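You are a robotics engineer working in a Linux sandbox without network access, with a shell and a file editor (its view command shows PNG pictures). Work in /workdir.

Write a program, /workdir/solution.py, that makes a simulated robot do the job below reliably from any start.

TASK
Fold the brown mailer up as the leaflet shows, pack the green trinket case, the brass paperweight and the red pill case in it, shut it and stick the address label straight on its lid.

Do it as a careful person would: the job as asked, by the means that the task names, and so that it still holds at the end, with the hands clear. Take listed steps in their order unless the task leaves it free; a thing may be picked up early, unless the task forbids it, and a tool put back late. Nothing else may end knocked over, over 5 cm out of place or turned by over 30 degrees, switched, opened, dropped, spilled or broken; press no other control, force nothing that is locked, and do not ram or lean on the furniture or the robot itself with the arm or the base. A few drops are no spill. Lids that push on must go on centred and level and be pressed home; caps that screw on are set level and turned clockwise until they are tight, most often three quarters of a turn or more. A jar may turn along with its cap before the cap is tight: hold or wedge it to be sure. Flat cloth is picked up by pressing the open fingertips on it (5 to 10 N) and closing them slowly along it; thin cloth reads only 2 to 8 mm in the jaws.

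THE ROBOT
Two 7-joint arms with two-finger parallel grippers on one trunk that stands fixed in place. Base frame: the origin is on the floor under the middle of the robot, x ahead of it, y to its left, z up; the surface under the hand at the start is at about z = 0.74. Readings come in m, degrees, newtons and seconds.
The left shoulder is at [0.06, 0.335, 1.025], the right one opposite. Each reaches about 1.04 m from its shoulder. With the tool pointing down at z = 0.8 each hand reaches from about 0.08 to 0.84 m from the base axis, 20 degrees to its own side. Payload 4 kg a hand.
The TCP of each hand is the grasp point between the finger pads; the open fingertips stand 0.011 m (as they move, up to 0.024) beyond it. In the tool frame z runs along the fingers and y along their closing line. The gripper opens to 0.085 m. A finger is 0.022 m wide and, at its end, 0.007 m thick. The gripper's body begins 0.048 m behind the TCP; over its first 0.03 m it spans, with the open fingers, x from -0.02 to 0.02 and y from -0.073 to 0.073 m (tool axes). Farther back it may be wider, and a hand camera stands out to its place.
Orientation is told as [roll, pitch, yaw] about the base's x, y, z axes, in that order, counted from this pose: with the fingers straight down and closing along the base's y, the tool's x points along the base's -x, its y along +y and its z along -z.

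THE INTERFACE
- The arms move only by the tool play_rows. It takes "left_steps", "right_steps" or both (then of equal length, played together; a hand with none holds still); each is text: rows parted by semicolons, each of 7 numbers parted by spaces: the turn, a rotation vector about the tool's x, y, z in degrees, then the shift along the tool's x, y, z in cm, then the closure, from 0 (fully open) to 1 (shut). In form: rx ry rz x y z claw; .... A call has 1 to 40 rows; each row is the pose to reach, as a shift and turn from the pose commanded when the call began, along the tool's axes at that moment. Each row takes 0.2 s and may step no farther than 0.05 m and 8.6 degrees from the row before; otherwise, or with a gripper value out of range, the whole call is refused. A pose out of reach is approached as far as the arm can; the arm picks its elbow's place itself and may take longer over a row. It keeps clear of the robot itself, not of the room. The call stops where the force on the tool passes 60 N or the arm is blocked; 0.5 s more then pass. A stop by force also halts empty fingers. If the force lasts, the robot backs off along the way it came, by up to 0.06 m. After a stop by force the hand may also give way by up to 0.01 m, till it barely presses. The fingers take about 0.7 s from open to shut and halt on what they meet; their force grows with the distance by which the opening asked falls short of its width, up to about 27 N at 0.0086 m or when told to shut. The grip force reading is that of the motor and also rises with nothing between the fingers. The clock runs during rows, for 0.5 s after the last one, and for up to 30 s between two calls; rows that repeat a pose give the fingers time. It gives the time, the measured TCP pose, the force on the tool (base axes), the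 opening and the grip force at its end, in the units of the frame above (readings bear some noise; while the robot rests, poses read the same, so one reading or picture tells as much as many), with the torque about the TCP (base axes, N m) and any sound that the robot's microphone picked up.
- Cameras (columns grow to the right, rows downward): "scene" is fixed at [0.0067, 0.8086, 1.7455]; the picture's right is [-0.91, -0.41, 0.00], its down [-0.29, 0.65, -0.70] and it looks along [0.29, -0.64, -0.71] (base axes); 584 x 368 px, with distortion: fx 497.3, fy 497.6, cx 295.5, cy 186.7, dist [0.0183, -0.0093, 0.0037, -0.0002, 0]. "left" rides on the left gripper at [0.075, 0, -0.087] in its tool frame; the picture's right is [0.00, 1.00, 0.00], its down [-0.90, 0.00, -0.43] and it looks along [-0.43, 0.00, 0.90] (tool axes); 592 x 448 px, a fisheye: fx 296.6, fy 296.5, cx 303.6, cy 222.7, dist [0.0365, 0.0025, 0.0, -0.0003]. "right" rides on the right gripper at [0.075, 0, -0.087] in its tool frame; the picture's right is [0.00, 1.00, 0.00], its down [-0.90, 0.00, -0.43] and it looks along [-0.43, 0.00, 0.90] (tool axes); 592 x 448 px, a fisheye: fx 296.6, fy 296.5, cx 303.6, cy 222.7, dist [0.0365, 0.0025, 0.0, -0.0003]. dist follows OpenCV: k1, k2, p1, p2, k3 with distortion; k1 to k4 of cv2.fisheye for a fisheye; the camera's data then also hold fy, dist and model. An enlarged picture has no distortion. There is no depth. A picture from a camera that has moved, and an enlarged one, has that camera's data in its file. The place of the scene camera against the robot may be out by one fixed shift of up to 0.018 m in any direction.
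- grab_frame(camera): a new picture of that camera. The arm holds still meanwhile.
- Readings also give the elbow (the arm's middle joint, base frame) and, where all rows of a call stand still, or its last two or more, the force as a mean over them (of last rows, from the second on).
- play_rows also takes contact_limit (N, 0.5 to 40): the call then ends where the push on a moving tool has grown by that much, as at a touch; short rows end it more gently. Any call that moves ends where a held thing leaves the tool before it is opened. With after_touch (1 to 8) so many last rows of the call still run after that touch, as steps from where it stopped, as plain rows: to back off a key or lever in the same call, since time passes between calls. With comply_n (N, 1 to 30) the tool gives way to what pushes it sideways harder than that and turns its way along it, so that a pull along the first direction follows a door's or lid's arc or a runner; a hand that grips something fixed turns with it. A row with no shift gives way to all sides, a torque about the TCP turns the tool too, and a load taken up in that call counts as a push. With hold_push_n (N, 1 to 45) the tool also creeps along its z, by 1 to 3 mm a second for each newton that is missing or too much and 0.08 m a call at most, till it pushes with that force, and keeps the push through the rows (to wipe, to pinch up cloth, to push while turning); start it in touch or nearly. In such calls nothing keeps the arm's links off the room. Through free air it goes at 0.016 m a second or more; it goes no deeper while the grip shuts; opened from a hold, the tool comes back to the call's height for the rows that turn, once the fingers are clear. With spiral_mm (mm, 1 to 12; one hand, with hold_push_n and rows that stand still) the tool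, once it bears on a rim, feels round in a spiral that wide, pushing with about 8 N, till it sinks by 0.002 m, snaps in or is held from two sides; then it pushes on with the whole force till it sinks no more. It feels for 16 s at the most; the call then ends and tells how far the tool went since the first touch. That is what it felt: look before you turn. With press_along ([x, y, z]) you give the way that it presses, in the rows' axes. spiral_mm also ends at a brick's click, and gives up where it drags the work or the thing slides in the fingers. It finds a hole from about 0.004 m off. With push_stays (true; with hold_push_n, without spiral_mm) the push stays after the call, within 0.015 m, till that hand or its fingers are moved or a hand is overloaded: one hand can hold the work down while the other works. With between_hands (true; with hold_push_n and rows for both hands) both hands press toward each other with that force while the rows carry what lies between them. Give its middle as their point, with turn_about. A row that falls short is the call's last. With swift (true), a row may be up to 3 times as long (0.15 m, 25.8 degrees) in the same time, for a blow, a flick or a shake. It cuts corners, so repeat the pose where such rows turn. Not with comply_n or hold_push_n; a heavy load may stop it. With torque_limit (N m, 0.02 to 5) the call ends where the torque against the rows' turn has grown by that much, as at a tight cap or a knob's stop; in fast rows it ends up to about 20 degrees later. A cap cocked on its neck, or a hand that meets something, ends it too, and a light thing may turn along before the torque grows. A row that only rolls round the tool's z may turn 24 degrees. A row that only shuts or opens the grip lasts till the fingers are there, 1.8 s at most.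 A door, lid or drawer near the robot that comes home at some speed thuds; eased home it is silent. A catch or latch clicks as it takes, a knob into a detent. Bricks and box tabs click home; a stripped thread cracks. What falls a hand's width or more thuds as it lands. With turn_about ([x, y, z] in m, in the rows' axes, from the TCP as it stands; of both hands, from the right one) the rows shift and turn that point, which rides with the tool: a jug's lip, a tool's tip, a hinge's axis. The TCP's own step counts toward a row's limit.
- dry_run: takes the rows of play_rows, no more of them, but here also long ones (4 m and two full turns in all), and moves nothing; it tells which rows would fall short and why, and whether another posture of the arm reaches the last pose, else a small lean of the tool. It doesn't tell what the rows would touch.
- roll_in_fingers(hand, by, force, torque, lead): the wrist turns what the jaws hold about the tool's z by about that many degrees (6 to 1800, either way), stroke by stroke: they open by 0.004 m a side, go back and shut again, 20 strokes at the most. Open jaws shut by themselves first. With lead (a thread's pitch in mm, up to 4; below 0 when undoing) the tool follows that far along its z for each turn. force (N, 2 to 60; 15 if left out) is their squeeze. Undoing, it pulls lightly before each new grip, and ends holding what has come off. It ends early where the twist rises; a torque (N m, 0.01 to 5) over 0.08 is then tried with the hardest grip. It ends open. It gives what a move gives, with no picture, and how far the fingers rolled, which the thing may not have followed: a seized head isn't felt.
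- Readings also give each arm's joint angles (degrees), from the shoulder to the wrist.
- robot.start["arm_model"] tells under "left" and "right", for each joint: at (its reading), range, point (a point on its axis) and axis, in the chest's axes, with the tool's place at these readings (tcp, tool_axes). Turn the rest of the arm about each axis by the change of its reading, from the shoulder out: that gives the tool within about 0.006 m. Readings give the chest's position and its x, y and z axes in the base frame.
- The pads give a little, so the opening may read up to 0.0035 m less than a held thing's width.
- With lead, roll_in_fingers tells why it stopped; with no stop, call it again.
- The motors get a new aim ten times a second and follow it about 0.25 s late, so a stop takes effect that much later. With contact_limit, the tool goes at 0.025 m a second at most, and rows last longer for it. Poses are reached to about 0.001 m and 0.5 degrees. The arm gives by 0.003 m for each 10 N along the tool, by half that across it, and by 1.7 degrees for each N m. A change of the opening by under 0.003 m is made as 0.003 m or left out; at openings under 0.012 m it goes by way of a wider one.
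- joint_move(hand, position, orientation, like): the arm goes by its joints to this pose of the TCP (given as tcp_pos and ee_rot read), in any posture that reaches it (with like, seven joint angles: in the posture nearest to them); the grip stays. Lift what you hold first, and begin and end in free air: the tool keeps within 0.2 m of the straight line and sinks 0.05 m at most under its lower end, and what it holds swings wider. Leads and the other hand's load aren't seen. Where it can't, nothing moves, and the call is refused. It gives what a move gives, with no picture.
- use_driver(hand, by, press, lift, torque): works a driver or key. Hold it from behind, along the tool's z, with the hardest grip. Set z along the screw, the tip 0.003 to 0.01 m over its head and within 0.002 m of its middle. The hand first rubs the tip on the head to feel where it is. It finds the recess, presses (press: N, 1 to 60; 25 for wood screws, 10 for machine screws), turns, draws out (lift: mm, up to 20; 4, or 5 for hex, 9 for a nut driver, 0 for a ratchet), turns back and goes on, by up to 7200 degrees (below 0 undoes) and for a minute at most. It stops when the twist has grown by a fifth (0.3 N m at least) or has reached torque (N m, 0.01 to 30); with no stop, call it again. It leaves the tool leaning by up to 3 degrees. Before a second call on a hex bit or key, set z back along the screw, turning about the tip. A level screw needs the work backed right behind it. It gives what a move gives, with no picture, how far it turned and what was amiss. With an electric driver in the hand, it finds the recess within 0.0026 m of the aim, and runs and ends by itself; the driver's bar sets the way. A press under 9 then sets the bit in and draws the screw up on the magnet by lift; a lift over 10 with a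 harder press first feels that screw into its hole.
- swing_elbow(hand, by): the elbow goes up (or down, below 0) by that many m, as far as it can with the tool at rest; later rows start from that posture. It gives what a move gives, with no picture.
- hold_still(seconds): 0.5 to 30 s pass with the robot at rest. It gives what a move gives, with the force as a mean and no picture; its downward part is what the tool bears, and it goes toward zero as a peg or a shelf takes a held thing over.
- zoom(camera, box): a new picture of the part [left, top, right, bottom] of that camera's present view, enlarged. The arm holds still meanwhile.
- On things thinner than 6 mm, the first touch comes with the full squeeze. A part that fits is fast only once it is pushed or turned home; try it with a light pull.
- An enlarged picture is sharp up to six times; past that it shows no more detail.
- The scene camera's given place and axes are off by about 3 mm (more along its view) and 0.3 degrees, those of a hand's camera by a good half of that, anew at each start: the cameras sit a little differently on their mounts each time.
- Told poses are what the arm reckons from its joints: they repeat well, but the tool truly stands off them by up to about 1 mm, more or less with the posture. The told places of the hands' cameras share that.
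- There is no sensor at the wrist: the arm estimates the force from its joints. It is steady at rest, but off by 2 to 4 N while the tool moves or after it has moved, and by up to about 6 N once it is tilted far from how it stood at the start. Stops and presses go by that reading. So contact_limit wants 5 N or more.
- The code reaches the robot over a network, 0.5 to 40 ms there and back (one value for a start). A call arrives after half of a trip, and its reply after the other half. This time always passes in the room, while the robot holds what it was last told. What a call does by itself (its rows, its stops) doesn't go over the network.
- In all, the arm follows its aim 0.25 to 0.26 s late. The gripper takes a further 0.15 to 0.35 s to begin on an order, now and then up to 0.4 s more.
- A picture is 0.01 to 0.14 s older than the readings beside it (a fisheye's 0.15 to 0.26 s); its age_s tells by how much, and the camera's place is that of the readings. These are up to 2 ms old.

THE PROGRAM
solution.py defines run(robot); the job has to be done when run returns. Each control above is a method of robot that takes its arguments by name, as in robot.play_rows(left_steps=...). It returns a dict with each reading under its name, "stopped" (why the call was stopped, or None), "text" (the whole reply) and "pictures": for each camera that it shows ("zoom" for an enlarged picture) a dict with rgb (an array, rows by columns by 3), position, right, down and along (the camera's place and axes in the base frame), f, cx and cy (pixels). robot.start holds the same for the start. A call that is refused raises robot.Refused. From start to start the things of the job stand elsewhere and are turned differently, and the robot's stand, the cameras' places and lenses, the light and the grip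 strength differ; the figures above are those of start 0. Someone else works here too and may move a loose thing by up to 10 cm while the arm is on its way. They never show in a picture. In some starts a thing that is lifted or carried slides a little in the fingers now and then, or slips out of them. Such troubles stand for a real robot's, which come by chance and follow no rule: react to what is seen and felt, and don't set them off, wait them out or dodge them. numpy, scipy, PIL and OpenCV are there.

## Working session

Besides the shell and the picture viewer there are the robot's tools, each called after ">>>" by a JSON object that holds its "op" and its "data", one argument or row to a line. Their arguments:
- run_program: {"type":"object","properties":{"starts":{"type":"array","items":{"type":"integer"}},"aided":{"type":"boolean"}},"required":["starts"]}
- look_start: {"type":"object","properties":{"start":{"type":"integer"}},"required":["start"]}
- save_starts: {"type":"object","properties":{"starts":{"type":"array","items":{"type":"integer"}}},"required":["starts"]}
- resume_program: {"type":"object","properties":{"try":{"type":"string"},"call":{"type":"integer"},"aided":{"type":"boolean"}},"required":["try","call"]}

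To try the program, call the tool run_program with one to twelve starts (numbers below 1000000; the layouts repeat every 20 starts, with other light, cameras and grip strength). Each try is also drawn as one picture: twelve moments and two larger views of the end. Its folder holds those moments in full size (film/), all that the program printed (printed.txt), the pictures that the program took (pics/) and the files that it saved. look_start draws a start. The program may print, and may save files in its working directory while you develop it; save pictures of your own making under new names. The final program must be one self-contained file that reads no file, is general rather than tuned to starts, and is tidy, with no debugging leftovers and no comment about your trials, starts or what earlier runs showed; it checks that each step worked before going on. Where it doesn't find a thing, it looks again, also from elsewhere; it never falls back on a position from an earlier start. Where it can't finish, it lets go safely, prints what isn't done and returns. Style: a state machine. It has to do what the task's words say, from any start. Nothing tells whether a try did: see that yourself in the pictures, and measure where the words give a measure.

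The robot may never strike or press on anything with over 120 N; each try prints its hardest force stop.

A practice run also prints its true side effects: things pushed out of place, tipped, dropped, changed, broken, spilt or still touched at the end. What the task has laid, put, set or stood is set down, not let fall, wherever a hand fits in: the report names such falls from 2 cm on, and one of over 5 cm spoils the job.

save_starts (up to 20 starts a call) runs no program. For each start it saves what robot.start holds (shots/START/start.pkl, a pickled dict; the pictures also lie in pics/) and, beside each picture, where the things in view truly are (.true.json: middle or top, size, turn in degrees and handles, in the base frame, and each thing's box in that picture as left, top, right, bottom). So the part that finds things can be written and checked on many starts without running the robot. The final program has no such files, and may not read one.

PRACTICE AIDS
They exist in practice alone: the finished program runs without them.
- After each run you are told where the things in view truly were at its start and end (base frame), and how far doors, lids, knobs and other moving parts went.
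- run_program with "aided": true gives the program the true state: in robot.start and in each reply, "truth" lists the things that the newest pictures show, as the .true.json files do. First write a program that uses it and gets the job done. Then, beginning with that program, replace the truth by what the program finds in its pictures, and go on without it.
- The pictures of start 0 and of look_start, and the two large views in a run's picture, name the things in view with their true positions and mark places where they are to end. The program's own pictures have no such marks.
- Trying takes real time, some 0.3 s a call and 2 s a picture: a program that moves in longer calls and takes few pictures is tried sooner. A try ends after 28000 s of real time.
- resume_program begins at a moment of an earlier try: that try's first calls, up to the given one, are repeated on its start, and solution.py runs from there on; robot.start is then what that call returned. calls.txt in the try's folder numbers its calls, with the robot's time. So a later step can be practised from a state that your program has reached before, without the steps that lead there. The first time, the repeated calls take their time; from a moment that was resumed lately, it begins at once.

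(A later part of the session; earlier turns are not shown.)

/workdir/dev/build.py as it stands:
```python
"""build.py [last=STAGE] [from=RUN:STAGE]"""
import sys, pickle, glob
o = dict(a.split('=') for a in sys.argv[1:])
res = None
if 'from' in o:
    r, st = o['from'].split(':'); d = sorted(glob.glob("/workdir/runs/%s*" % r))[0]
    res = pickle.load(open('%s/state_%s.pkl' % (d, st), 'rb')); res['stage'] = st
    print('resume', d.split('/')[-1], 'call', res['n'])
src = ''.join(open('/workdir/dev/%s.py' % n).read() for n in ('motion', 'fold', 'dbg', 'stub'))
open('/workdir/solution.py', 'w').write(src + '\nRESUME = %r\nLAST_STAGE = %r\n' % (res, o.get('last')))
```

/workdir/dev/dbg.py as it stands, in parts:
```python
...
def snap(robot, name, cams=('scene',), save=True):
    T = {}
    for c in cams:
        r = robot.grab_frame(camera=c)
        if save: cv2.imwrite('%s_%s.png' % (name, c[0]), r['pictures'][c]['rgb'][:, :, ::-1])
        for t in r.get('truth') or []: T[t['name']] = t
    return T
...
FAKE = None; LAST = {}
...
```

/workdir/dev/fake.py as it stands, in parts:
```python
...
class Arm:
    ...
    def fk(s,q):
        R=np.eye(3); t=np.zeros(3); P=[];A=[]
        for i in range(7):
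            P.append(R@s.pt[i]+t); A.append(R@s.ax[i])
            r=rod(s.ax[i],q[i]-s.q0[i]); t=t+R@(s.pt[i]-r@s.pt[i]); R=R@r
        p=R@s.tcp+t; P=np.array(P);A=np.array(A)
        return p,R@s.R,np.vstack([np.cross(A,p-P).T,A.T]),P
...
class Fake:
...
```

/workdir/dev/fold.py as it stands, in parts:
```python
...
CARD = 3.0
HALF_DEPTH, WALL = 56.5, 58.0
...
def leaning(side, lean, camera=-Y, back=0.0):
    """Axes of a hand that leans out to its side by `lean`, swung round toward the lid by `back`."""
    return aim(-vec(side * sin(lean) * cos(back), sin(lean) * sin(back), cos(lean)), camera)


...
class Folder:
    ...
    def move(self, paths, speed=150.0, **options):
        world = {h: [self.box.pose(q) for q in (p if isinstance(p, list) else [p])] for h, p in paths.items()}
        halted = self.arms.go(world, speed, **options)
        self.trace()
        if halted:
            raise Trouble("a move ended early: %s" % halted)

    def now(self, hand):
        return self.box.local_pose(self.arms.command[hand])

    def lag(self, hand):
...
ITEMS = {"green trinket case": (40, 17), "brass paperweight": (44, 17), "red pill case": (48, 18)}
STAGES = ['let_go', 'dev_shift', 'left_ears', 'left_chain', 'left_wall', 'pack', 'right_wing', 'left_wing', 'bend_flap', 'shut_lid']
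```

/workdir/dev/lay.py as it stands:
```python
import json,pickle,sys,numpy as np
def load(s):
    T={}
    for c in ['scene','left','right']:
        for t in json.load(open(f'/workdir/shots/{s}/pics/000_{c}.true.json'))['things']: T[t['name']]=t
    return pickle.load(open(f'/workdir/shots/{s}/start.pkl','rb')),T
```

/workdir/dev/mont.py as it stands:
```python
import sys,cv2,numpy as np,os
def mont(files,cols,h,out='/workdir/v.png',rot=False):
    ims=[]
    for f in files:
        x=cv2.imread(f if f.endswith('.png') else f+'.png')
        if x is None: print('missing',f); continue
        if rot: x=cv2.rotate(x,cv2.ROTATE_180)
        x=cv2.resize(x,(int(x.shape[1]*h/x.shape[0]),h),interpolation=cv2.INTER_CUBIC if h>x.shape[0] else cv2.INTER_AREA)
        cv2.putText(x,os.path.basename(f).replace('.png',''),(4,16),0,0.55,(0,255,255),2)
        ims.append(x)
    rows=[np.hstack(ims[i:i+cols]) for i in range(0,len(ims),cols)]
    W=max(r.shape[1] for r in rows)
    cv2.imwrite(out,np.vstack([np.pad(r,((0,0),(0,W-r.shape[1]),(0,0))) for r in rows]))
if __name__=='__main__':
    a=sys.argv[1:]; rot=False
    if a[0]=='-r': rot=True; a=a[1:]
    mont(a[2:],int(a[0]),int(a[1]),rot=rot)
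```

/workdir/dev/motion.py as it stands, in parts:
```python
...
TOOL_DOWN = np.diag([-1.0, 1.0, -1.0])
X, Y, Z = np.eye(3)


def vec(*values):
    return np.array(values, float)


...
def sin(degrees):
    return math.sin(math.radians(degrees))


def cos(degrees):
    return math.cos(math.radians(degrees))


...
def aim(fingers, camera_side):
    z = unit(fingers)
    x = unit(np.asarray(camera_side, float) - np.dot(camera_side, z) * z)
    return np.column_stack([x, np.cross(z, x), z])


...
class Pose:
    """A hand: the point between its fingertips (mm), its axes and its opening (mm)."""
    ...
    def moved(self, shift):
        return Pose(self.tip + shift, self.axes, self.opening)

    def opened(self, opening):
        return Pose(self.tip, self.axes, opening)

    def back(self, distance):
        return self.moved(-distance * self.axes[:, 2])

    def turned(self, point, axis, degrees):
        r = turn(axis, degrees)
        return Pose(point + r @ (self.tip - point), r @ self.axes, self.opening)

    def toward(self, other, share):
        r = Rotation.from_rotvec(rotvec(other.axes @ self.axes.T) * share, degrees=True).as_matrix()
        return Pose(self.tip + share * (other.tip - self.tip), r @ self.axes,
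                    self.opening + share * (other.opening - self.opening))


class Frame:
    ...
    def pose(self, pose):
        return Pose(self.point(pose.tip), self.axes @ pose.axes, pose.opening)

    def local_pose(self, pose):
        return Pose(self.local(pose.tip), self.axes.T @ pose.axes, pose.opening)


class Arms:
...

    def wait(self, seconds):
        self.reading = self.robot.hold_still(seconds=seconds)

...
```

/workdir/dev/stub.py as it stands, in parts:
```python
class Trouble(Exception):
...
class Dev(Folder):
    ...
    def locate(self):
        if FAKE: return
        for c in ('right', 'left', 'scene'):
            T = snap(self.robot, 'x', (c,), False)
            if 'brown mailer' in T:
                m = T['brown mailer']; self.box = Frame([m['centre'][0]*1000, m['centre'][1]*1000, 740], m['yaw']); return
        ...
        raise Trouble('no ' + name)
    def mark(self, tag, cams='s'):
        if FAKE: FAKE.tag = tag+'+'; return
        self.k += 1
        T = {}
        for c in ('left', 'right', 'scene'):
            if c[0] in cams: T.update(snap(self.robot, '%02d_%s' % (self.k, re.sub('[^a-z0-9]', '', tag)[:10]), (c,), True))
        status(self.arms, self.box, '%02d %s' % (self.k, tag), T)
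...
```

View /workdir/v.png

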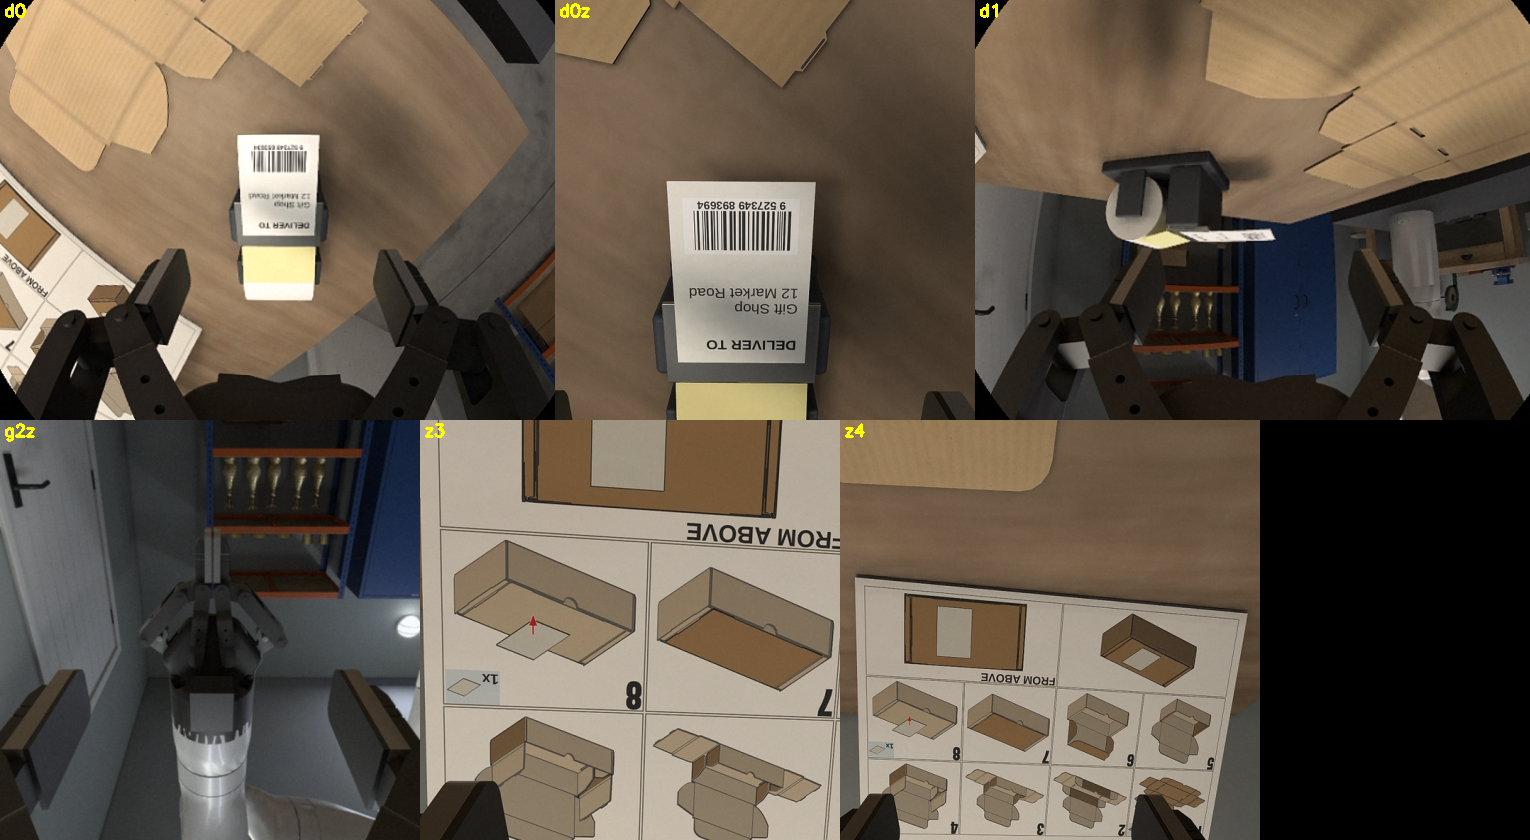

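```bash
cd /workdir
python3 - <<'E'
s=open('dev/fold.py').read()
new='''    def press_lid(self):
        self.locate()
        spot = Pose(vec(0, -38, WALL + CARD), leaning(1, 0))
        self.move({"left": Pose(vec(-190, -60, 190), leaning(-1, 20, X - Y))}, 200)
        self.move({"right": [spot.moved(70 * Z), spot.moved(18 * Z)]}, 200)
        for depth in (0, 4, 9):
            self.move({"right": spot.moved(-depth * Z)}, 30)
            self.mark('lid %d' % depth, 'r')
        self.move({"right": [spot.moved(40 * Z), Pose(vec(60, -10, 190), leaning(1, 12))]}, 160)
        self.mark('lid free', 'rs')

    def label_grip(self, side, swing, tilt, opening=0.0):
        heading = vec(-side * sin(swing), cos(swing), 0)
        return Pose(vec(side * 30, -42, 0) + 20 * heading, aim(heading * cos(tilt) - Z * sin(tilt), -side * np.cross(heading, Z)), opening)

    def take_label(self):
        label = self.find_label()
        grip = self.label_grip(-1, 45, 10)
        far = vec(0, 42, 0)
        go = lambda poses, speed, **k: self.move({"left": [self.box.local_pose(label.pose(p)) for p in poses]}, speed, **k)
        wide = grip.opened(24)
        go([wide.back(40).moved(90 * Z), wide.back(40), wide], 150)
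        self.mark('label in', 'ls')
        go([grip] * 2, 100)
        self.mark('label grip', 'ls')
        go([grip.turned(far, X, -a) for a in (5, 10, 15)], 30)
        self.mark('peel 15', 'ls')
        go([grip.turned(far, X, -a) for a in (20, 25)] + [grip.turned(far, X, -25).moved(vec(0, -5, 15))], 30)
        self.mark('peel 25', 'ls')
        go([grip.turned(far, X, -25).moved(vec(0, -30, 50))], 80)
        self.mark('peeled', 'ls')
        self.move({"left": [grip.turned(far, X, -20).moved(vec(20, 0, WALL + CARD + 40))]}, 150)
        self.mark('over lid', 'lrs')


ITEMS ='''
s=s.replace("\nITEMS =",new,1).replace("'shut_lid']","'shut_lid', 'press_lid', 'take_label']")
open('dev/fold.py','w').write(s)
s=open('dev/stub.py').read()
s=s.replace("    def mark(self","""    def find_label(self):
        for c in ('scene', 'left', 'right'):
            T = FAKE.T if FAKE else snap(self.robot, 'x', (c,), False)
            if 'address label' in T:
                t = T['address label']; return Frame(np.array(t['centre'])*1000, t['yaw'])
        raise Trouble('no label')
    def mark(self""",1)
open('dev/stub.py','w').write(s)
s=open('dev/dbg.py').read()
s=s.replace("    return s\ndef true_frame","""    if 'address label' in T and LAST.get('label') != T['address label']['centre']:
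        m = T['address label']; LAST['label'] = m['centre']; s += ' LAB %.0f,%.0f,%.0f y%.0f t%s z%s' % (*[1000*c for c in m['centre']], m['yaw'], m['tilt'], m['foot_top_z'])
    return s
def true_frame""",1)
open('dev/dbg.py','w').write(s)
E
python3 dev/build.py from=028:shut_lid; POSE=483,-118,-73 python3 dev/fake.py -a 17
```

```text
resume 028_start17 call 296
17 t=27 [j:r7=4 hh=103 aa=52 tab:r=79] lid 0+[j:r7=38 hh=113 aa=144 tab:r=75] lid 4+[j:r7=39 hh=115 aa=144 tab:r=70] lid 9+[j:r7=13 hh=103 aa=144 tab:r=95] lid free+[ERR l16 j:l4=0 hh=215 aa=278 tab:l=25] label in+[j:l2=8 hh=999 aa=562 tab:l=27] label grip+[j:l2=11 hh=999 aa=563 tab:l=33] peel 15+[j:l4=13 hh=999 aa=563 tab:l=67] peel 25+[j:l4=12 hh=999 aa=563 tab:l=111] peeled+[ERR l56 j:l4=0 hh=68 aa=170 tab:l=99]
```

```bash
cd /workdir && python3 - <<'E'
import sys; sys.path.insert(0,'dev')
from fake import *
f=Fake(17)
for h,a in f.arm.items():
    p,R,J,P=a.fk(a.q); print(h,np.round(P*1000),np.round((P[5]-p)@R*1000),np.round(np.degrees(a.lim)), np.round(a.ax,2))
    q=a.q.copy(); q[3]=a.lim[3,1]; p,R,J,P=a.fk(q); print(np.linalg.norm(P[5]-P[1]))
E
```

```text
left [[  60.  330.  896.]
 [  61.  335. 1025.]
 [ 148.  320. 1216.]
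 [ 229.  294. 1408.]
 [ 376.  153. 1366.]
 [ 453.   83. 1344.]
 [ 453.   83. 1176.]] [  -0.    0. -309.] [[-175.  175.]
 [-126.  126.]
 [-175.  175.]
 [   2.  145.]
 [-175.  175.]
 [-117.  117.]
 [-175.  175.]] [[ 0.    0.   -1.  ]
 [ 0.24  0.97  0.  ]
 [ 0.4  -0.1   0.91]
 [ 0.63  0.76 -0.19]
 [ 0.73 -0.65 -0.21]
 [ 0.67  0.74  0.  ]
 [-0.    0.   -1.  ]]
0.2411414945078479
right [[  60. -330.  896.]
 [  62. -335. 1025.]
 [ 178. -290. 1195.]
 [ 293. -234. 1362.]
 [ 476. -324. 1322.]
 [ 569. -373. 1303.]
 [ 569. -372. 1136.]] [   0.   -0. -310.] [[-175.  175.]
 [-126.  126.]
 [-175.  175.]
 [   2.  145.]
 [-175.  175.]
 [-117.  117.]
 [-175.  175.]] [[ 0.    0.    1.  ]
 [-0.41  0.91  0.  ]
 [-0.54 -0.24 -0.81]
 [ 0.34  0.82 -0.47]
 [-0.87  0.46  0.18]
 [ 0.46  0.89 -0.  ]
 [ 0.    0.    1.  ]]
0.24718928778568863
```

```bash
cd /workdir && python3 - <<'E'
s=open('dev/motion.py').read()
s=s.replace("X, Y, Z = np.eye(3)\n","X, Y, Z = np.eye(3)\nSHOULDER = {\"left\": np.array([60.0, 335.0, 1025.0]), \"right\": np.array([60.0, -335.0, 1025.0])}\nWRIST_LENGTH, NEAREST_WRIST = 310.0, 275.0\n")
s=s.replace("    def wait(self","""    def detour(self, hand, goal):
        \"\"\"Poses on the way to `goal`, set forward wherever the wrist would come too near its shoulder.\"\"\"
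        poses = []
        for share in np.linspace(1 / 8, 7 / 8, 7):
            pose = self.command[hand].toward(goal, share)
            wrist = pose.tcp - WRIST_LENGTH * pose.axes[:, 2] - SHOULDER[hand]
            need = math.sqrt(max(0.0, NEAREST_WRIST ** 2 - wrist[1] ** 2 - wrist[2] ** 2))
            poses.append(pose.moved(X * (max(0.0, need - wrist[0]) if need else 0.0)))
        return poses + [goal]

    def wait(self""")
open('dev/motion.py','w').write(s)
s=open('dev/fold.py').read()
s=s.replace("    def now(self","""    def travel(self, hand, goal, speed=200.0):
        self.move({hand: [self.box.local_pose(p) for p in self.arms.detour(hand, self.box.pose(goal))]}, speed)

    def now(self""",1)
s=s.replace("        go([wide.back(40).moved(90 * Z), wide.back(40), wide], 150)","""        self.travel("left", self.box.local_pose(label.pose(wide.back(30).moved(90 * Z))))
        go([wide.back(30), wide], 150)""")
s=s.replace("""self.move({"left": [grip.turned(far, X, -20).moved(vec(20, 0, WALL + CARD + 40))]}, 150)""","""self.travel("left", grip.turned(far, X, -20).moved(vec(20, 0, WALL + CARD + 40)), 150)""")
open('dev/fold.py','w').write(s)
E
python3 dev/build.py from=028:shut_lid; POSE=483,-118,-73 python3 dev/fake.py -a 17
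```

```text
resume 028_start17 call 296
17 t=30 [j:r7=4 hh=103 aa=52 tab:r=79] lid 0+[j:r7=38 hh=113 aa=144 tab:r=75] lid 4+[j:r7=39 hh=115 aa=144 tab:r=70] lid 9+[j:r7=13 hh=103 aa=144 tab:r=95] lid free+[j:l4=7 hh=203 aa=265 tab:l=25] label in+[j:l2=8 hh=999 aa=562 tab:l=27] label grip+[j:l2=11 hh=999 aa=563 tab:l=33] peel 15+[j:l4=13 hh=999 aa=563 tab:l=67] peel 25+[j:l4=12 hh=999 aa=563 tab:l=111] peeled+[j:l4=6 hh=68 aa=170 tab:l=99]
```

>>> {"op": "resume_program", "data": {
  "try": "028_start17",
  "call": 296,
  "aided": true
}}

```text
start 17: the program ran to its end; ended at 391 s after 33 calls; force stops 0; side effects: order label is still touched; picture: runs/029_start17/film.png
truly, at the start (base frame, m): brown mailer middle [0.465, -0.03, 0.741], turned -80.0 degrees; green trinket case middle [0.428, -0.292, 0.748], turned 169.0 degrees; brown mailer inside top [0.469, -0.029, 0.743], turned -80.0 degrees; brass paperweight middle [0.452, -0.435, 0.748], turned 36.0 degrees; red pill case middle [0.613, -0.27, 0.749], turned -16.0 degrees; address label middle [0.355, 0.284, 0.815], turned -108.0 degrees; brown mailer left outer wall middle [0.442, 0.1, 0.741], turned to -0.0 degrees (shut 90.0, open 0.0); brown mailer left wall top middle [0.436, 0.132, 0.741], turned to 0.0 degrees (shut 90.0, open 0.0); brown mailer right inner wall middle [0.5, -0.224, 0.741], turned to 0.0 degrees (shut 90.0, open 0.0); brown mailer left back ear middle [0.526, 0.108, 0.741], turned to 0.0 degrees (shut 90.0, open 0.0); brown mailer left inner wall middle [0.43, 0.163, 0.741], turned to 0.0 degrees (shut 90.0, open 0.0); brown mailer left front ear middle [0.36, 0.078, 0.741], turned to -0.0 degrees (shut 90.0, open 0.0); label dispenser middle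 [0.426, 0.261, 0.782], turned -108.0 degrees; brown mailer right wall top middle [0.494, -0.192, 0.741], turned to 0.0 degrees (shut 90.0, open 0.0); brown mailer back wall middle [0.55, -0.015, 0.741], turned to -0.0 degrees (shut 90.0, open 0.0); brown mailer front wall middle [0.381, -0.045, 0.741], turned to 0.0 degrees (shut 90.0, open 0.0)
truly, at the end (base frame, m): address label middle [0.487, -0.135, 0.848], turned -76.0 degrees; brown mailer lid middle [0.484, -0.118, 0.797], turned to 91.5 degrees (shut 90.0, open 0.0); brown mailer front wall middle [0.429, -0.135, 0.77], turned to 89.4 degrees (shut 90.0, open 0.0); brown mailer tuck flap middle [0.432, -0.134, 0.769], turned to 88.1 degrees (shut 90.0, open 0.0); brown mailer left wall top middle [0.454, -0.022, 0.8], turned to 89.0 degrees (shut 90.0, open 0.0); brown mailer left inner wall middle [0.455, -0.026, 0.771], turned to 90.2 degrees (shut 90.0, open 0.0); brown mailer back wall middle [0.537, -0.102, 0.771], turned to 90.9 degrees (shut 90.0, open 0.0); brown mailer right wall top middle [0.513, -0.214, 0.8], turned to 87.0 degrees (shut 90.0, open 0.0); brown mailer left outer wall middle [0.453, -0.019, 0.771], turned to 89.5 degrees (shut 90.0, open 0.0); brown mailer right lid wing middle [0.51, -0.202, 0.776], turned to 100.6 degrees (shut 90.0, open 0.0); brown mailer right inner wall middle [0.511, -0.211, 0.771], turned to 92.3 degrees (shut 90.0, open 0.0); brown mailer right outer wall middle [0.514, -0.217, 0.771], turned to 89.5 degrees (shut 90.0, open 0.0); label dispenser middle [0.426, 0.261, 0.782], turned -108.0 degrees; mailer leaflet middle [0.897, -0.075, 0.873], turned -104.0 degrees
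truly, parts that move: brown mailer left outer wall turns from 90 (shut) to 0 (open) degrees: -0 at the start, -0 to 89.5 on the way, 89.5 at the end; brown mailer left wall top turns from 90 (shut) to 0 (open) degrees: 0 at the start, 0 to 89.2 on the way, 89 at the end; brown mailer right inner wall turns from 90 (shut) to 0 (open) degrees: 0 at the start, 0 to 92.3 on the way, 92.3 at the end; brown mailer left back ear turns from 90 (shut) to 0 (open) degrees: 0 at the start, 0 to 0 on the way, 0 at the end; brown mailer left inner wall turns from 90 (shut) to 0 (open) degrees: 0 at the start, 0 to 90.2 on the way, 90.2 at the end; brown mailer left front ear turns from 90 (shut) to 0 (open) degrees: -0 at the start, -0 to -0 on the way, -0 at the end; brown mailer right wall top turns from 90 (shut) to 0 (open) degrees: 0 at the start, 0 to 87 on the way, 87 at the end; brown mailer back wall turns from 90 (shut) to 0 (open) degrees: -0 at the start, -0 to 91.3 on the way, 90.9 at the end
```

```bash
cd /workdir && W=260 dev/L 029 'rfe|rbe|lfe|lbe|lO|rO|lT|rT|lI|rI'; cd runs/029_start17; python3 ../../dev/mont.py 4 300 78_lidfree_r 79_labelin_l 80_labelgrip_l 80_labelgrip_s 81_peel15_l 82_peel25_s 83_peeled_l 83_peeled_s 84_overlid_l 84_overlid_r 84_overlid_s
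```

```text
== 029_start17
#301 75 lid 0 t=370 L[-191,-60,191] e[-1,0,1] F[-1,-1,1] R[0,-38,59] e[0,0,-2] F[-1,-1,-1] FW=89 BW=91 LID=90 TF=89 lW=101 rW=101 |483,-118,741 y-73 t0 LAB 355,284,815 y-108 t0 z[0.814, 0.816]
#303 76 lid 4 t=371 R[1,-38,57] e[1,0,0] F[0,0,2] FW=89 BW=91 LID=92 TF=88 lW=101 rW=101 |483,-118,741 y-73
#305 77 lid 9 t=372 R[1,-38,56] e[1,0,4] F[1,-3,13] FW=89 BW=91 LID=92 TF=88 lW=101 rW=101 |483,-118,741 y-73
#308 78 lid free t=374 R[60,-11,188] e[0,-1,-2] F[-2,0,-1] FW=89 BW=91 LID=92 TF=88 rW=101 |483,-118,741 y-73
#313 79 label in t=379 L[-451,-19,76] e[0,0,1] F[-3,0,3] w22.4 FW=89 BW=91 LID=92 TF=88 rW=101
#316 80 label grip t=380 L[-451,-19,77] e[0,0,2] F[-1,1,6] w0.8 FW=89 BW=91 LID=92 TF=88 rW=101 LAB 355,284,818 y-108 t0 z[0.815, 0.821]
#319 81 peel 15 t=382 L[-450,-16,94] e[0,0,1] F[-3,1,0] w0.5 FW=89 BW=91 LID=92 TF=88 rW=101 LAB 356,283,828 y-111 t15 z[0.815, 0.841]
#322 82 peel 25 t=384 L[-450,-18,120] e[0,0,0] F[-2,-1,0] w0.5 FW=89 BW=91 LID=92 TF=88 rW=101 LAB 350,286,842 y-112 t36 z[0.815, 0.869]
#325 83 peeled t=386 L[-465,-38,155] e[-1,0,0] F[-2,0,1] w0.5 FW=89 BW=91 LID=92 TF=88 rW=101 LAB 326,295,876 y-112 t38 z[0.848, 0.904]
#329 84 over lid t=391 L[3,-24,125] e[-1,0,0] F[-2,0,2] w0.5 FW=89 BW=91 LID=92 TF=88 rW=101 LAB 487,-135,848 y-76 t34 z[0.822, 0.874]
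```

View /workdir/v.png

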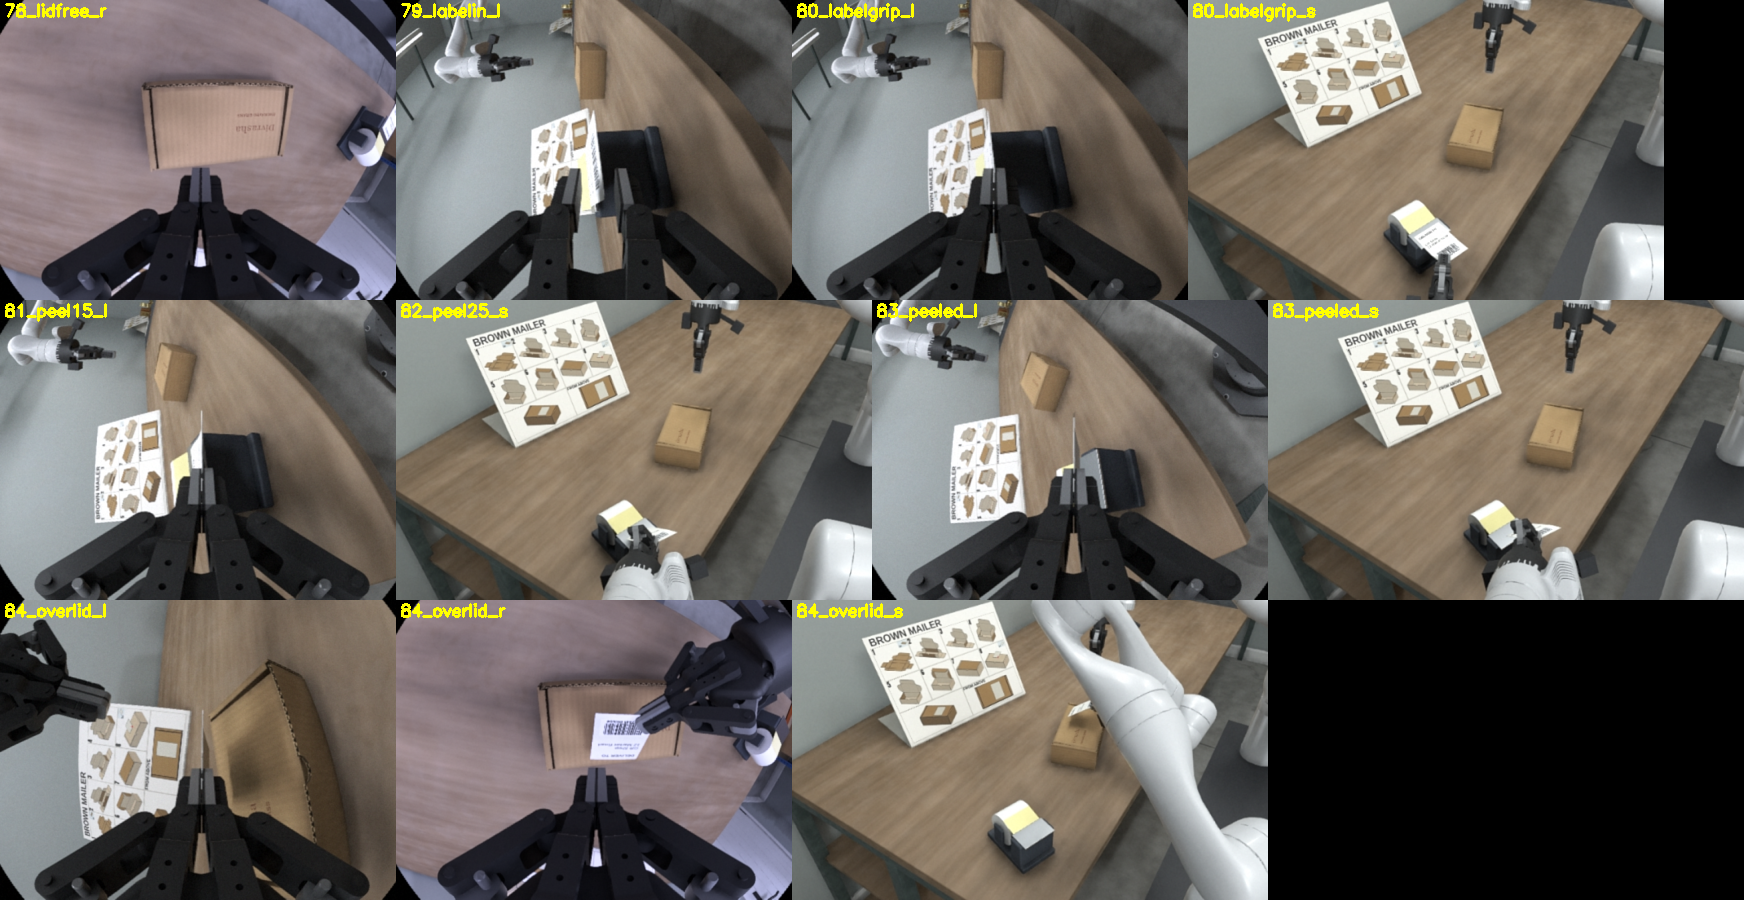

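```bash
cd /workdir
python3 - <<'E'
s=open('dev/fold.py').read()
new='''    def stick_label(self):
        flat = self.label_grip(-1, 45, 0)
        centre = vec(20, -2, WALL + CARD - 1)
        rear = vec(0, 42, 0)
        slope = 30
        self.move({"left": flat.turned(rear, X, -slope).moved(centre + 12 * Z)}, 100)
        self.mark('hover', 'lr')
        self.move({"left": flat.turned(rear, X, -slope).moved(centre)}, 30)
        self.mark('touch', 'lr')
        laid = flat.turned(vec(0, -28, 0), X, -slope).moved(centre + vec(0, 2.5, 16))
        finger = lambda x, y, z: Pose(centre + vec(x, y, z), leaning(1, 15))
        self.move({"left": laid}, 30)
        self.mark('bowed', 'lr')
        self.move({"right": [finger(8, 32, 50), finger(8, 32, 8)]}, 140)
        self.move({"right": finger(8, 32, -7)}, 30)
        self.mark('pinned', 'lr')
        self.move({"left": [laid.opened(12)] * 3})
        self.mark('opened', 'lr')
        self.move({"left": laid.opened(12).back(12)}, 20)
        self.mark('back12', 'lr')
        self.move({"left": laid.opened(12).back(35)}, 30)
        self.mark('back35', 'lr')
        self.move({"left": laid.opened(12).back(60).moved(vec(-70, 0, 60))}, 150)
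        self.move({"right": finger(8, 32, 70)}, 100)
        self.mark('free', 'lr')
        path = []
        for y in (32, 12, -10, -32):
            for x in (-18, 0, 18):
                path += [Pose(centre + vec(x, y, z), leaning(1, 0)) for z in (6, -7, -7, 6)]
        self.move({"right": path}, 120)
        self.move({"right": Pose(vec(60, -10, 190), leaning(1, 12))}, 160)
        self.mark('dabbed', 'lrs')


ITEMS ='''
s=s.replace("\nITEMS =",new,1).replace("'take_label']","'take_label', 'stick_label']")
open('dev/fold.py','w').write(s)
s=open('dev/dbg.py').read()
s=s.replace("LAST.get('label') != T['address label']['centre']","LAST.get('label') != T['address label']").replace("LAST['label'] = m['centre']","LAST['label'] = m")
open('dev/dbg.py','w').write(s)
E
python3 dev/build.py from=029:take_label; POSE=483,-118,-73 python3 dev/fake.py -a 17
```

```text
resume 029_start17 call 329
17 t=31 [j:r7=10 hh=29 aa=170 tab:l=76] hover+[j:l4=16 hh=66 aa=190 tab:l=64] touch+[j:l4=17 hh=72 aa=198 tab:l=45] bowed+[j:r7=12 hh=41 aa=141 tab:l=45] pinned+[j:l4=17 hh=36 aa=141 tab:l=44] opened+[j:l4=16 hh=39 aa=144 tab:l=45] back12+[j:l4=12 hh=49 aa=155 tab:l=50] back35+[ERR l18 j:l4=0 hh=72 aa=185 tab:r=67] free+[j:r7=12 hh=43 aa=135 tab:r=71]
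```

```bash
cd /workdir && python3 - <<'E'
s=open('dev/fold.py').read()
s=s.replace("""self.move({"left": laid.opened(12).back(60).moved(vec(-70, 0, 60))}, 150)""","""self.travel("left", Pose(vec(-170, -50, 190), leaning(-1, 30, Y)))""")
open('dev/fold.py','w').write(s)
E
python3 dev/build.py from=029:take_label; POSE=483,-118,-73 python3 dev/fake.py -a 17
```

```text
resume 029_start17 call 329
17 t=33 [j:r7=10 hh=29 aa=170 tab:l=76] hover+[j:l4=16 hh=66 aa=190 tab:l=64] touch+[j:l4=17 hh=72 aa=198 tab:l=45] bowed+[j:r7=12 hh=41 aa=141 tab:l=45] pinned+[j:l4=17 hh=36 aa=141 tab:l=44] opened+[j:l4=16 hh=39 aa=144 tab:l=45] back12+[j:l4=12 hh=49 aa=155 tab:l=50] back35+[j:l4=12 hh=65 aa=170 tab:r=67] free+[j:r7=12 hh=108 aa=150 tab:r=71]
```

>>> {"op": "resume_program", "data": {
  "try": "029_start17",
  "call": 329,
  "aided": true
}}

```text
start 17: the program ran to its end; ended at 420 s after 32 calls; force stops 0; side effects: none; picture: runs/030_start17/film.png
truly, at the start (base frame, m): brown mailer middle [0.465, -0.03, 0.741], turned -80.0 degrees; green trinket case middle [0.428, -0.292, 0.748], turned 169.0 degrees; brown mailer inside top [0.469, -0.029, 0.743], turned -80.0 degrees; brass paperweight middle [0.452, -0.435, 0.748], turned 36.0 degrees; red pill case middle [0.613, -0.27, 0.749], turned -16.0 degrees; address label middle [0.355, 0.284, 0.815], turned -108.0 degrees; brown mailer left outer wall middle [0.442, 0.1, 0.741], turned to -0.0 degrees (shut 90.0, open 0.0); brown mailer left wall top middle [0.436, 0.132, 0.741], turned to 0.0 degrees (shut 90.0, open 0.0); brown mailer right inner wall middle [0.5, -0.224, 0.741], turned to 0.0 degrees (shut 90.0, open 0.0); brown mailer left back ear middle [0.526, 0.108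, 0.741], turned to 0.0 degrees (shut 90.0, open 0.0); brown mailer left inner wall middle [0.43, 0.163, 0.741], turned to 0.0 degrees (shut 90.0, open 0.0); brown mailer left front ear middle [0.36, 0.078, 0.741], turned to -0.0 degrees (shut 90.0, open 0.0); label dispenser middle [0.426, 0.261, 0.782], turned -108.0 degrees; brown mailer right wall top middle [0.494, -0.192, 0.741], turned to 0.0 degrees (shut 90.0, open 0.0); brown mailer back wall middle [0.55, -0.015, 0.741], turned to -0.0 degrees (shut 90.0, open 0.0); brown mailer front wall middle [0.381, -0.045, 0.741], turned to 0.0 degrees (shut 90.0, open 0.0)
truly, at the end (base frame, m): address label middle [0.487, -0.137, 0.799], turned -74.0 degrees; brown mailer right wall top middle [0.513, -0.214, 0.8], turned to 86.9 degrees (shut 90.0, open 0.0); brown mailer lid middle [0.484, -0.118, 0.797], turned to 91.5 degrees (shut 90.0, open 0.0); brown mailer right lid wing middle [0.51, -0.202, 0.776], turned to 100.6 degrees (shut 90.0, open 0.0); brown mailer left wall top middle [0.455, -0.022, 0.8], turned to 89.0 degrees (shut 90.0, open 0.0); brown mailer right inner wall middle [0.512, -0.21, 0.771], turned to 92.4 degrees (shut 90.0, open 0.0); brown mailer right outer wall middle [0.514, -0.217, 0.771], turned to 89.5 degrees (shut 90.0, open 0.0); brown mailer front wall middle [0.429, -0.135, 0.77], turned to 89.4 degrees (shut 90.0, open 0.0); brown mailer tuck flap middle [0.432, -0.134, 0.769], turned to 88.1 degrees (shut 90.0, open 0.0); brown mailer back wall middle [0.537, -0.102, 0.771], turned to 90.9 degrees (shut 90.0, open 0.0); brown mailer left outer wall middle [0.454, -0.019, 0.771], turned to 89.5 degrees (shut 90.0, open 0.0); brown mailer left lid wing middle [0.459, -0.034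, 0.776], turned to 100.8 degrees (shut 90.0, open 0.0); brown mailer left inner wall middle [0.456, -0.026, 0.771], turned to 90.3 degrees (shut 90.0, open 0.0); label dispenser middle [0.426, 0.261, 0.782], turned -108.0 degrees; mailer leaflet middle [0.897, -0.075, 0.873], turned -104.0 degrees
truly, parts that move: brown mailer left outer wall turns from 90 (shut) to 0 (open) degrees: -0 at the start, -0 to 89.5 on the way, 89.5 at the end; brown mailer left wall top turns from 90 (shut) to 0 (open) degrees: 0 at the start, 0 to 89.1 on the way, 89 at the end; brown mailer right inner wall turns from 90 (shut) to 0 (open) degrees: 0 at the start, 0 to 92.4 on the way, 92.4 at the end; brown mailer left back ear turns from 90 (shut) to 0 (open) degrees: 0 at the start, 0 to 0 on the way, 0 at the end; brown mailer left inner wall turns from 90 (shut) to 0 (open) degrees: 0 at the start, 0 to 90.3 on the way, 90.3 at the end; brown mailer left front ear turns from 90 (shut) to 0 (open) degrees: -0 at the start, -0 to -0 on the way, -0 at the end; brown mailer right wall top turns from 90 (shut) to 0 (open) degrees: 0 at the start, 0 to 87 on the way, 86.9 at the end; brown mailer back wall turns from 90 (shut) to 0 (open) degrees: -0 at the start, -0 to 91.3 on the way, 90.9 at the end
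```

```bash
cd /workdir && W=260 dev/L 030 'rfe|rbe|lfe|lbe|lO|rO|lT|rT|lI|rI|FW|BW|lW|rW|TF'; cd runs/030_start17; python3 ../../dev/mont.py 4 300 86_touch_l 87_bowed_l 88_pinned_l 89_opened_l 90_back12_l 91_back35_l 92_free_r 93_dabbed_r
```

```text
== 030_start17
#332 85 hover t=392 L[3,-20,107] e[-1,0,0] F[-2,0,2] w0.5 R[60,-10,188] e[0,0,-2] F[1,0,-2] LID=92 |483,-118,741 y-73 t0 LAB 491,-135,831 y-74 t36 z[0.807, 0.855]
#335 86 touch t=393 L[3,-20,95] e[-1,1,0] F[-2,-1,2] w0.5 LID=92 LAB 493,-135,821 y-74 t30 z[0.8, 0.842]
#338 87 bowed t=394 L[4,-27,76] e[0,1,1] F[-3,0,3] w0.5 LID=92 LAB 489,-136,812 y-74 t14 z[0.8, 0.824]
#342 88 pinned t=397 R[28,31,60] e[0,1,7] F[3,-5,14] LID=92 LAB 490,-136,812 y-74 t21 z[0.799, 0.824]
#345 89 opened t=399 L[3,-27,77] e[-1,0,1] F[-3,0,2] w12.0 LID=92 LAB 489,-136,808 y-74 t14 z[0.799, 0.818]
#348 90 back12 t=400 L[-5,-35,81] e[-1,0,1] F[-2,0,0] w12.0 LID=92 LAB 489,-136,809 y-74 t12 z[0.799, 0.819]
#351 91 back35 t=401 L[-21,-49,89] e[-1,0,1] F[-3,1,0] w12.0 LID=92 LAB 487,-137,799 y-74 t2 z[0.797, 0.801]
#355 92 free t=407 L[-171,-50,191] e[-1,0,1] F[-1,-1,3] R[28,30,128] e[0,0,-2] F[0,0,-1] LID=92
#361 93 dabbed t=420 R[61,-10,188] e[1,0,-2] F[0,1,-2] LID=92
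```

View /workdir/v.png

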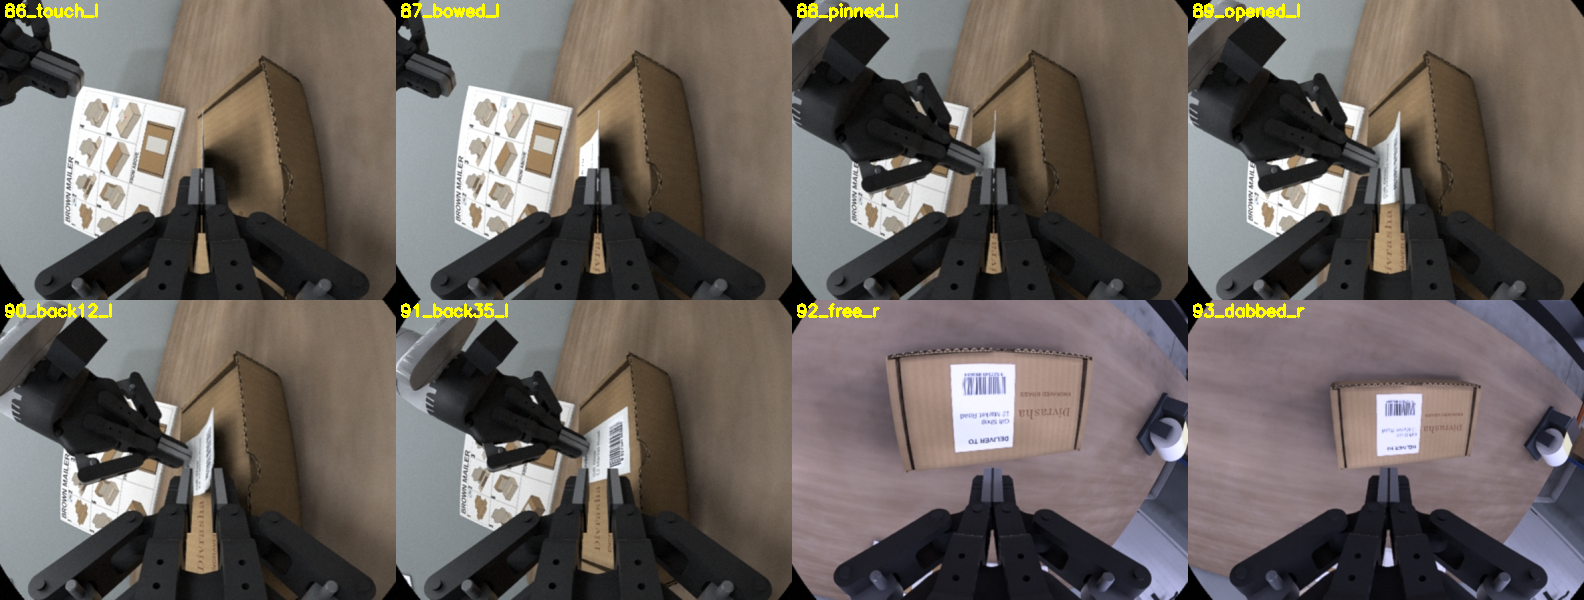

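```bash
cd /workdir
python3 - <<'E'
import sys; sys.path.insert(0,'dev')
from lay import load
import numpy as np
for s in range(20):
    st,T=load(s); m=T['brown mailer']; l=T.get('address label',{}); f=T.get('mailer leaflet',{})
    print(s,m['centre'],m['yaw'],m['size'],m['foot_top_z'],'lab',l.get('centre'),l.get('yaw'),'leaf',f.get('centre'),f.get('yaw'),np.round(st['chest position'],3))
E
python3 dev/mont.py 5 260 $(for s in $(seq 0 19); do echo shots/$s/pics/000_right; done)
```

```text
0 [0.448, -0.01, 0.741] -55.0 [0.206, 0.113, 0.003] [0.74, 0.743] lab [0.493, 0.333, 0.815] -107.0 leaf None None [ 0.    -0.     1.025]
1 [0.406, -0.052, 0.741] -90.0 [0.206, 0.113, 0.003] [0.74, 0.743] lab [0.468, 0.31, 0.815] -89.0 leaf None None [-0.    -0.     1.025]
2 [0.436, 0.076, 0.741] -61.0 [0.206, 0.113, 0.003] [0.74, 0.743] lab [0.35, 0.4, 0.815] -94.0 leaf None None [-0.    -0.     1.025]
3 [0.332, 0.047, 0.741] -92.0 [0.206, 0.113, 0.003] [0.74, 0.743] lab [0.465, 0.299, 0.815] -53.0 leaf [0.811, 0.137, 0.873] -97.0 [-0.    -0.     1.025]
4 [0.432, 0.124, 0.741] -81.0 [0.206, 0.113, 0.003] [0.74, 0.743] lab [0.354, 0.39, 0.815] -62.0 leaf None None [0.    0.    1.025]
5 [0.472, -0.053, 0.741] -66.0 [0.206, 0.113, 0.003] [0.74, 0.743] lab [0.396, 0.278, 0.815] -77.0 leaf None None [-0.    -0.     1.025]
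6 [0.388, 0.025, 0.741] -86.0 [0.206, 0.113, 0.003] [0.74, 0.743] lab [0.563, 0.235, 0.815] -112.0 leaf None None [-0.     0.     1.025]
7 [0.498, -0.06, 0.741] -53.0 [0.206, 0.113, 0.003] [0.74, 0.743] lab [0.611, 0.217, 0.815] -60.0 leaf None None [0.    0.    1.025]
8 [0.413, 0.182, 0.741] -90.0 [0.206, 0.113, 0.003] [0.74, 0.743] lab [0.483, 0.411, 0.815] -97.0 leaf None None [-0.     0.     1.025]
9 [0.556, 0.016, 0.741] -83.0 [0.206, 0.113, 0.003] [0.74, 0.743] lab [0.634, 0.314, 0.815] -105.0 leaf None None [-0.     0.     1.025]
10 [0.538, -0.006, 0.741] -101.0 [0.206, 0.113, 0.003] [0.74, 0.743] lab [0.642, 0.188, 0.815] -64.0 leaf None None [-0.     0.     1.025]
11 [0.536, -0.157, 0.741] -85.0 [0.206, 0.113, 0.003] [0.74, 0.743] lab [0.652, 0.113, 0.815] -88.0 leaf None None [-0.    -0.     1.025]
12 [0.473, -0.004, 0.741] -103.0 [0.206, 0.113, 0.003] [0.74, 0.743] lab [0.642, 0.205, 0.815] -120.0 leaf None None [0.    0.    1.025]
13 [0.565, 0.031, 0.741] -83.0 [0.206, 0.113, 0.003] [0.74, 0.743] lab [0.605, 0.348, 0.815] -113.0 leaf None None [0.    0.    1.025]
14 [0.45, 0.023, 0.741] -109.0 [0.206, 0.113, 0.003] [0.74, 0.743] lab [0.635, 0.259, 0.815] -77.0 leaf None None [-0.    -0.     1.025]
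15 [0.482, 0.016, 0.741] -90.0 [0.206, 0.113, 0.003] [0.74, 0.743] lab [0.564, 0.278, 0.815] -63.0 leaf None None [0.    0.    1.025]
16 [0.486, -0.059, 0.741] -73.0 [0.206, 0.113, 0.003] [0.74, 0.743] lab [0.563, 0.251, 0.815] -73.0 leaf None None [0.    0.    1.025]
17 [0.465, -0.03, 0.741] -80.0 [0.206, 0.113, 0.003] [0.74, 0.743] lab [0.355, 0.284, 0.815] -108.0 leaf None None [-0.    -0.     1.025]
18 [0.475, 0.024, 0.741] -68.0 [0.206, 0.113, 0.003] [0.74, 0.743] lab [0.646, 0.291, 0.815] -83.0 leaf None None [0.    0.    1.025]
19 [0.436, -0.073, 0.741] -59.0 [0.206, 0.113, 0.003] [0.74, 0.743] lab [0.495, 0.23, 0.815] -105.0 leaf None None [ 0.    -0.     1.025]
```

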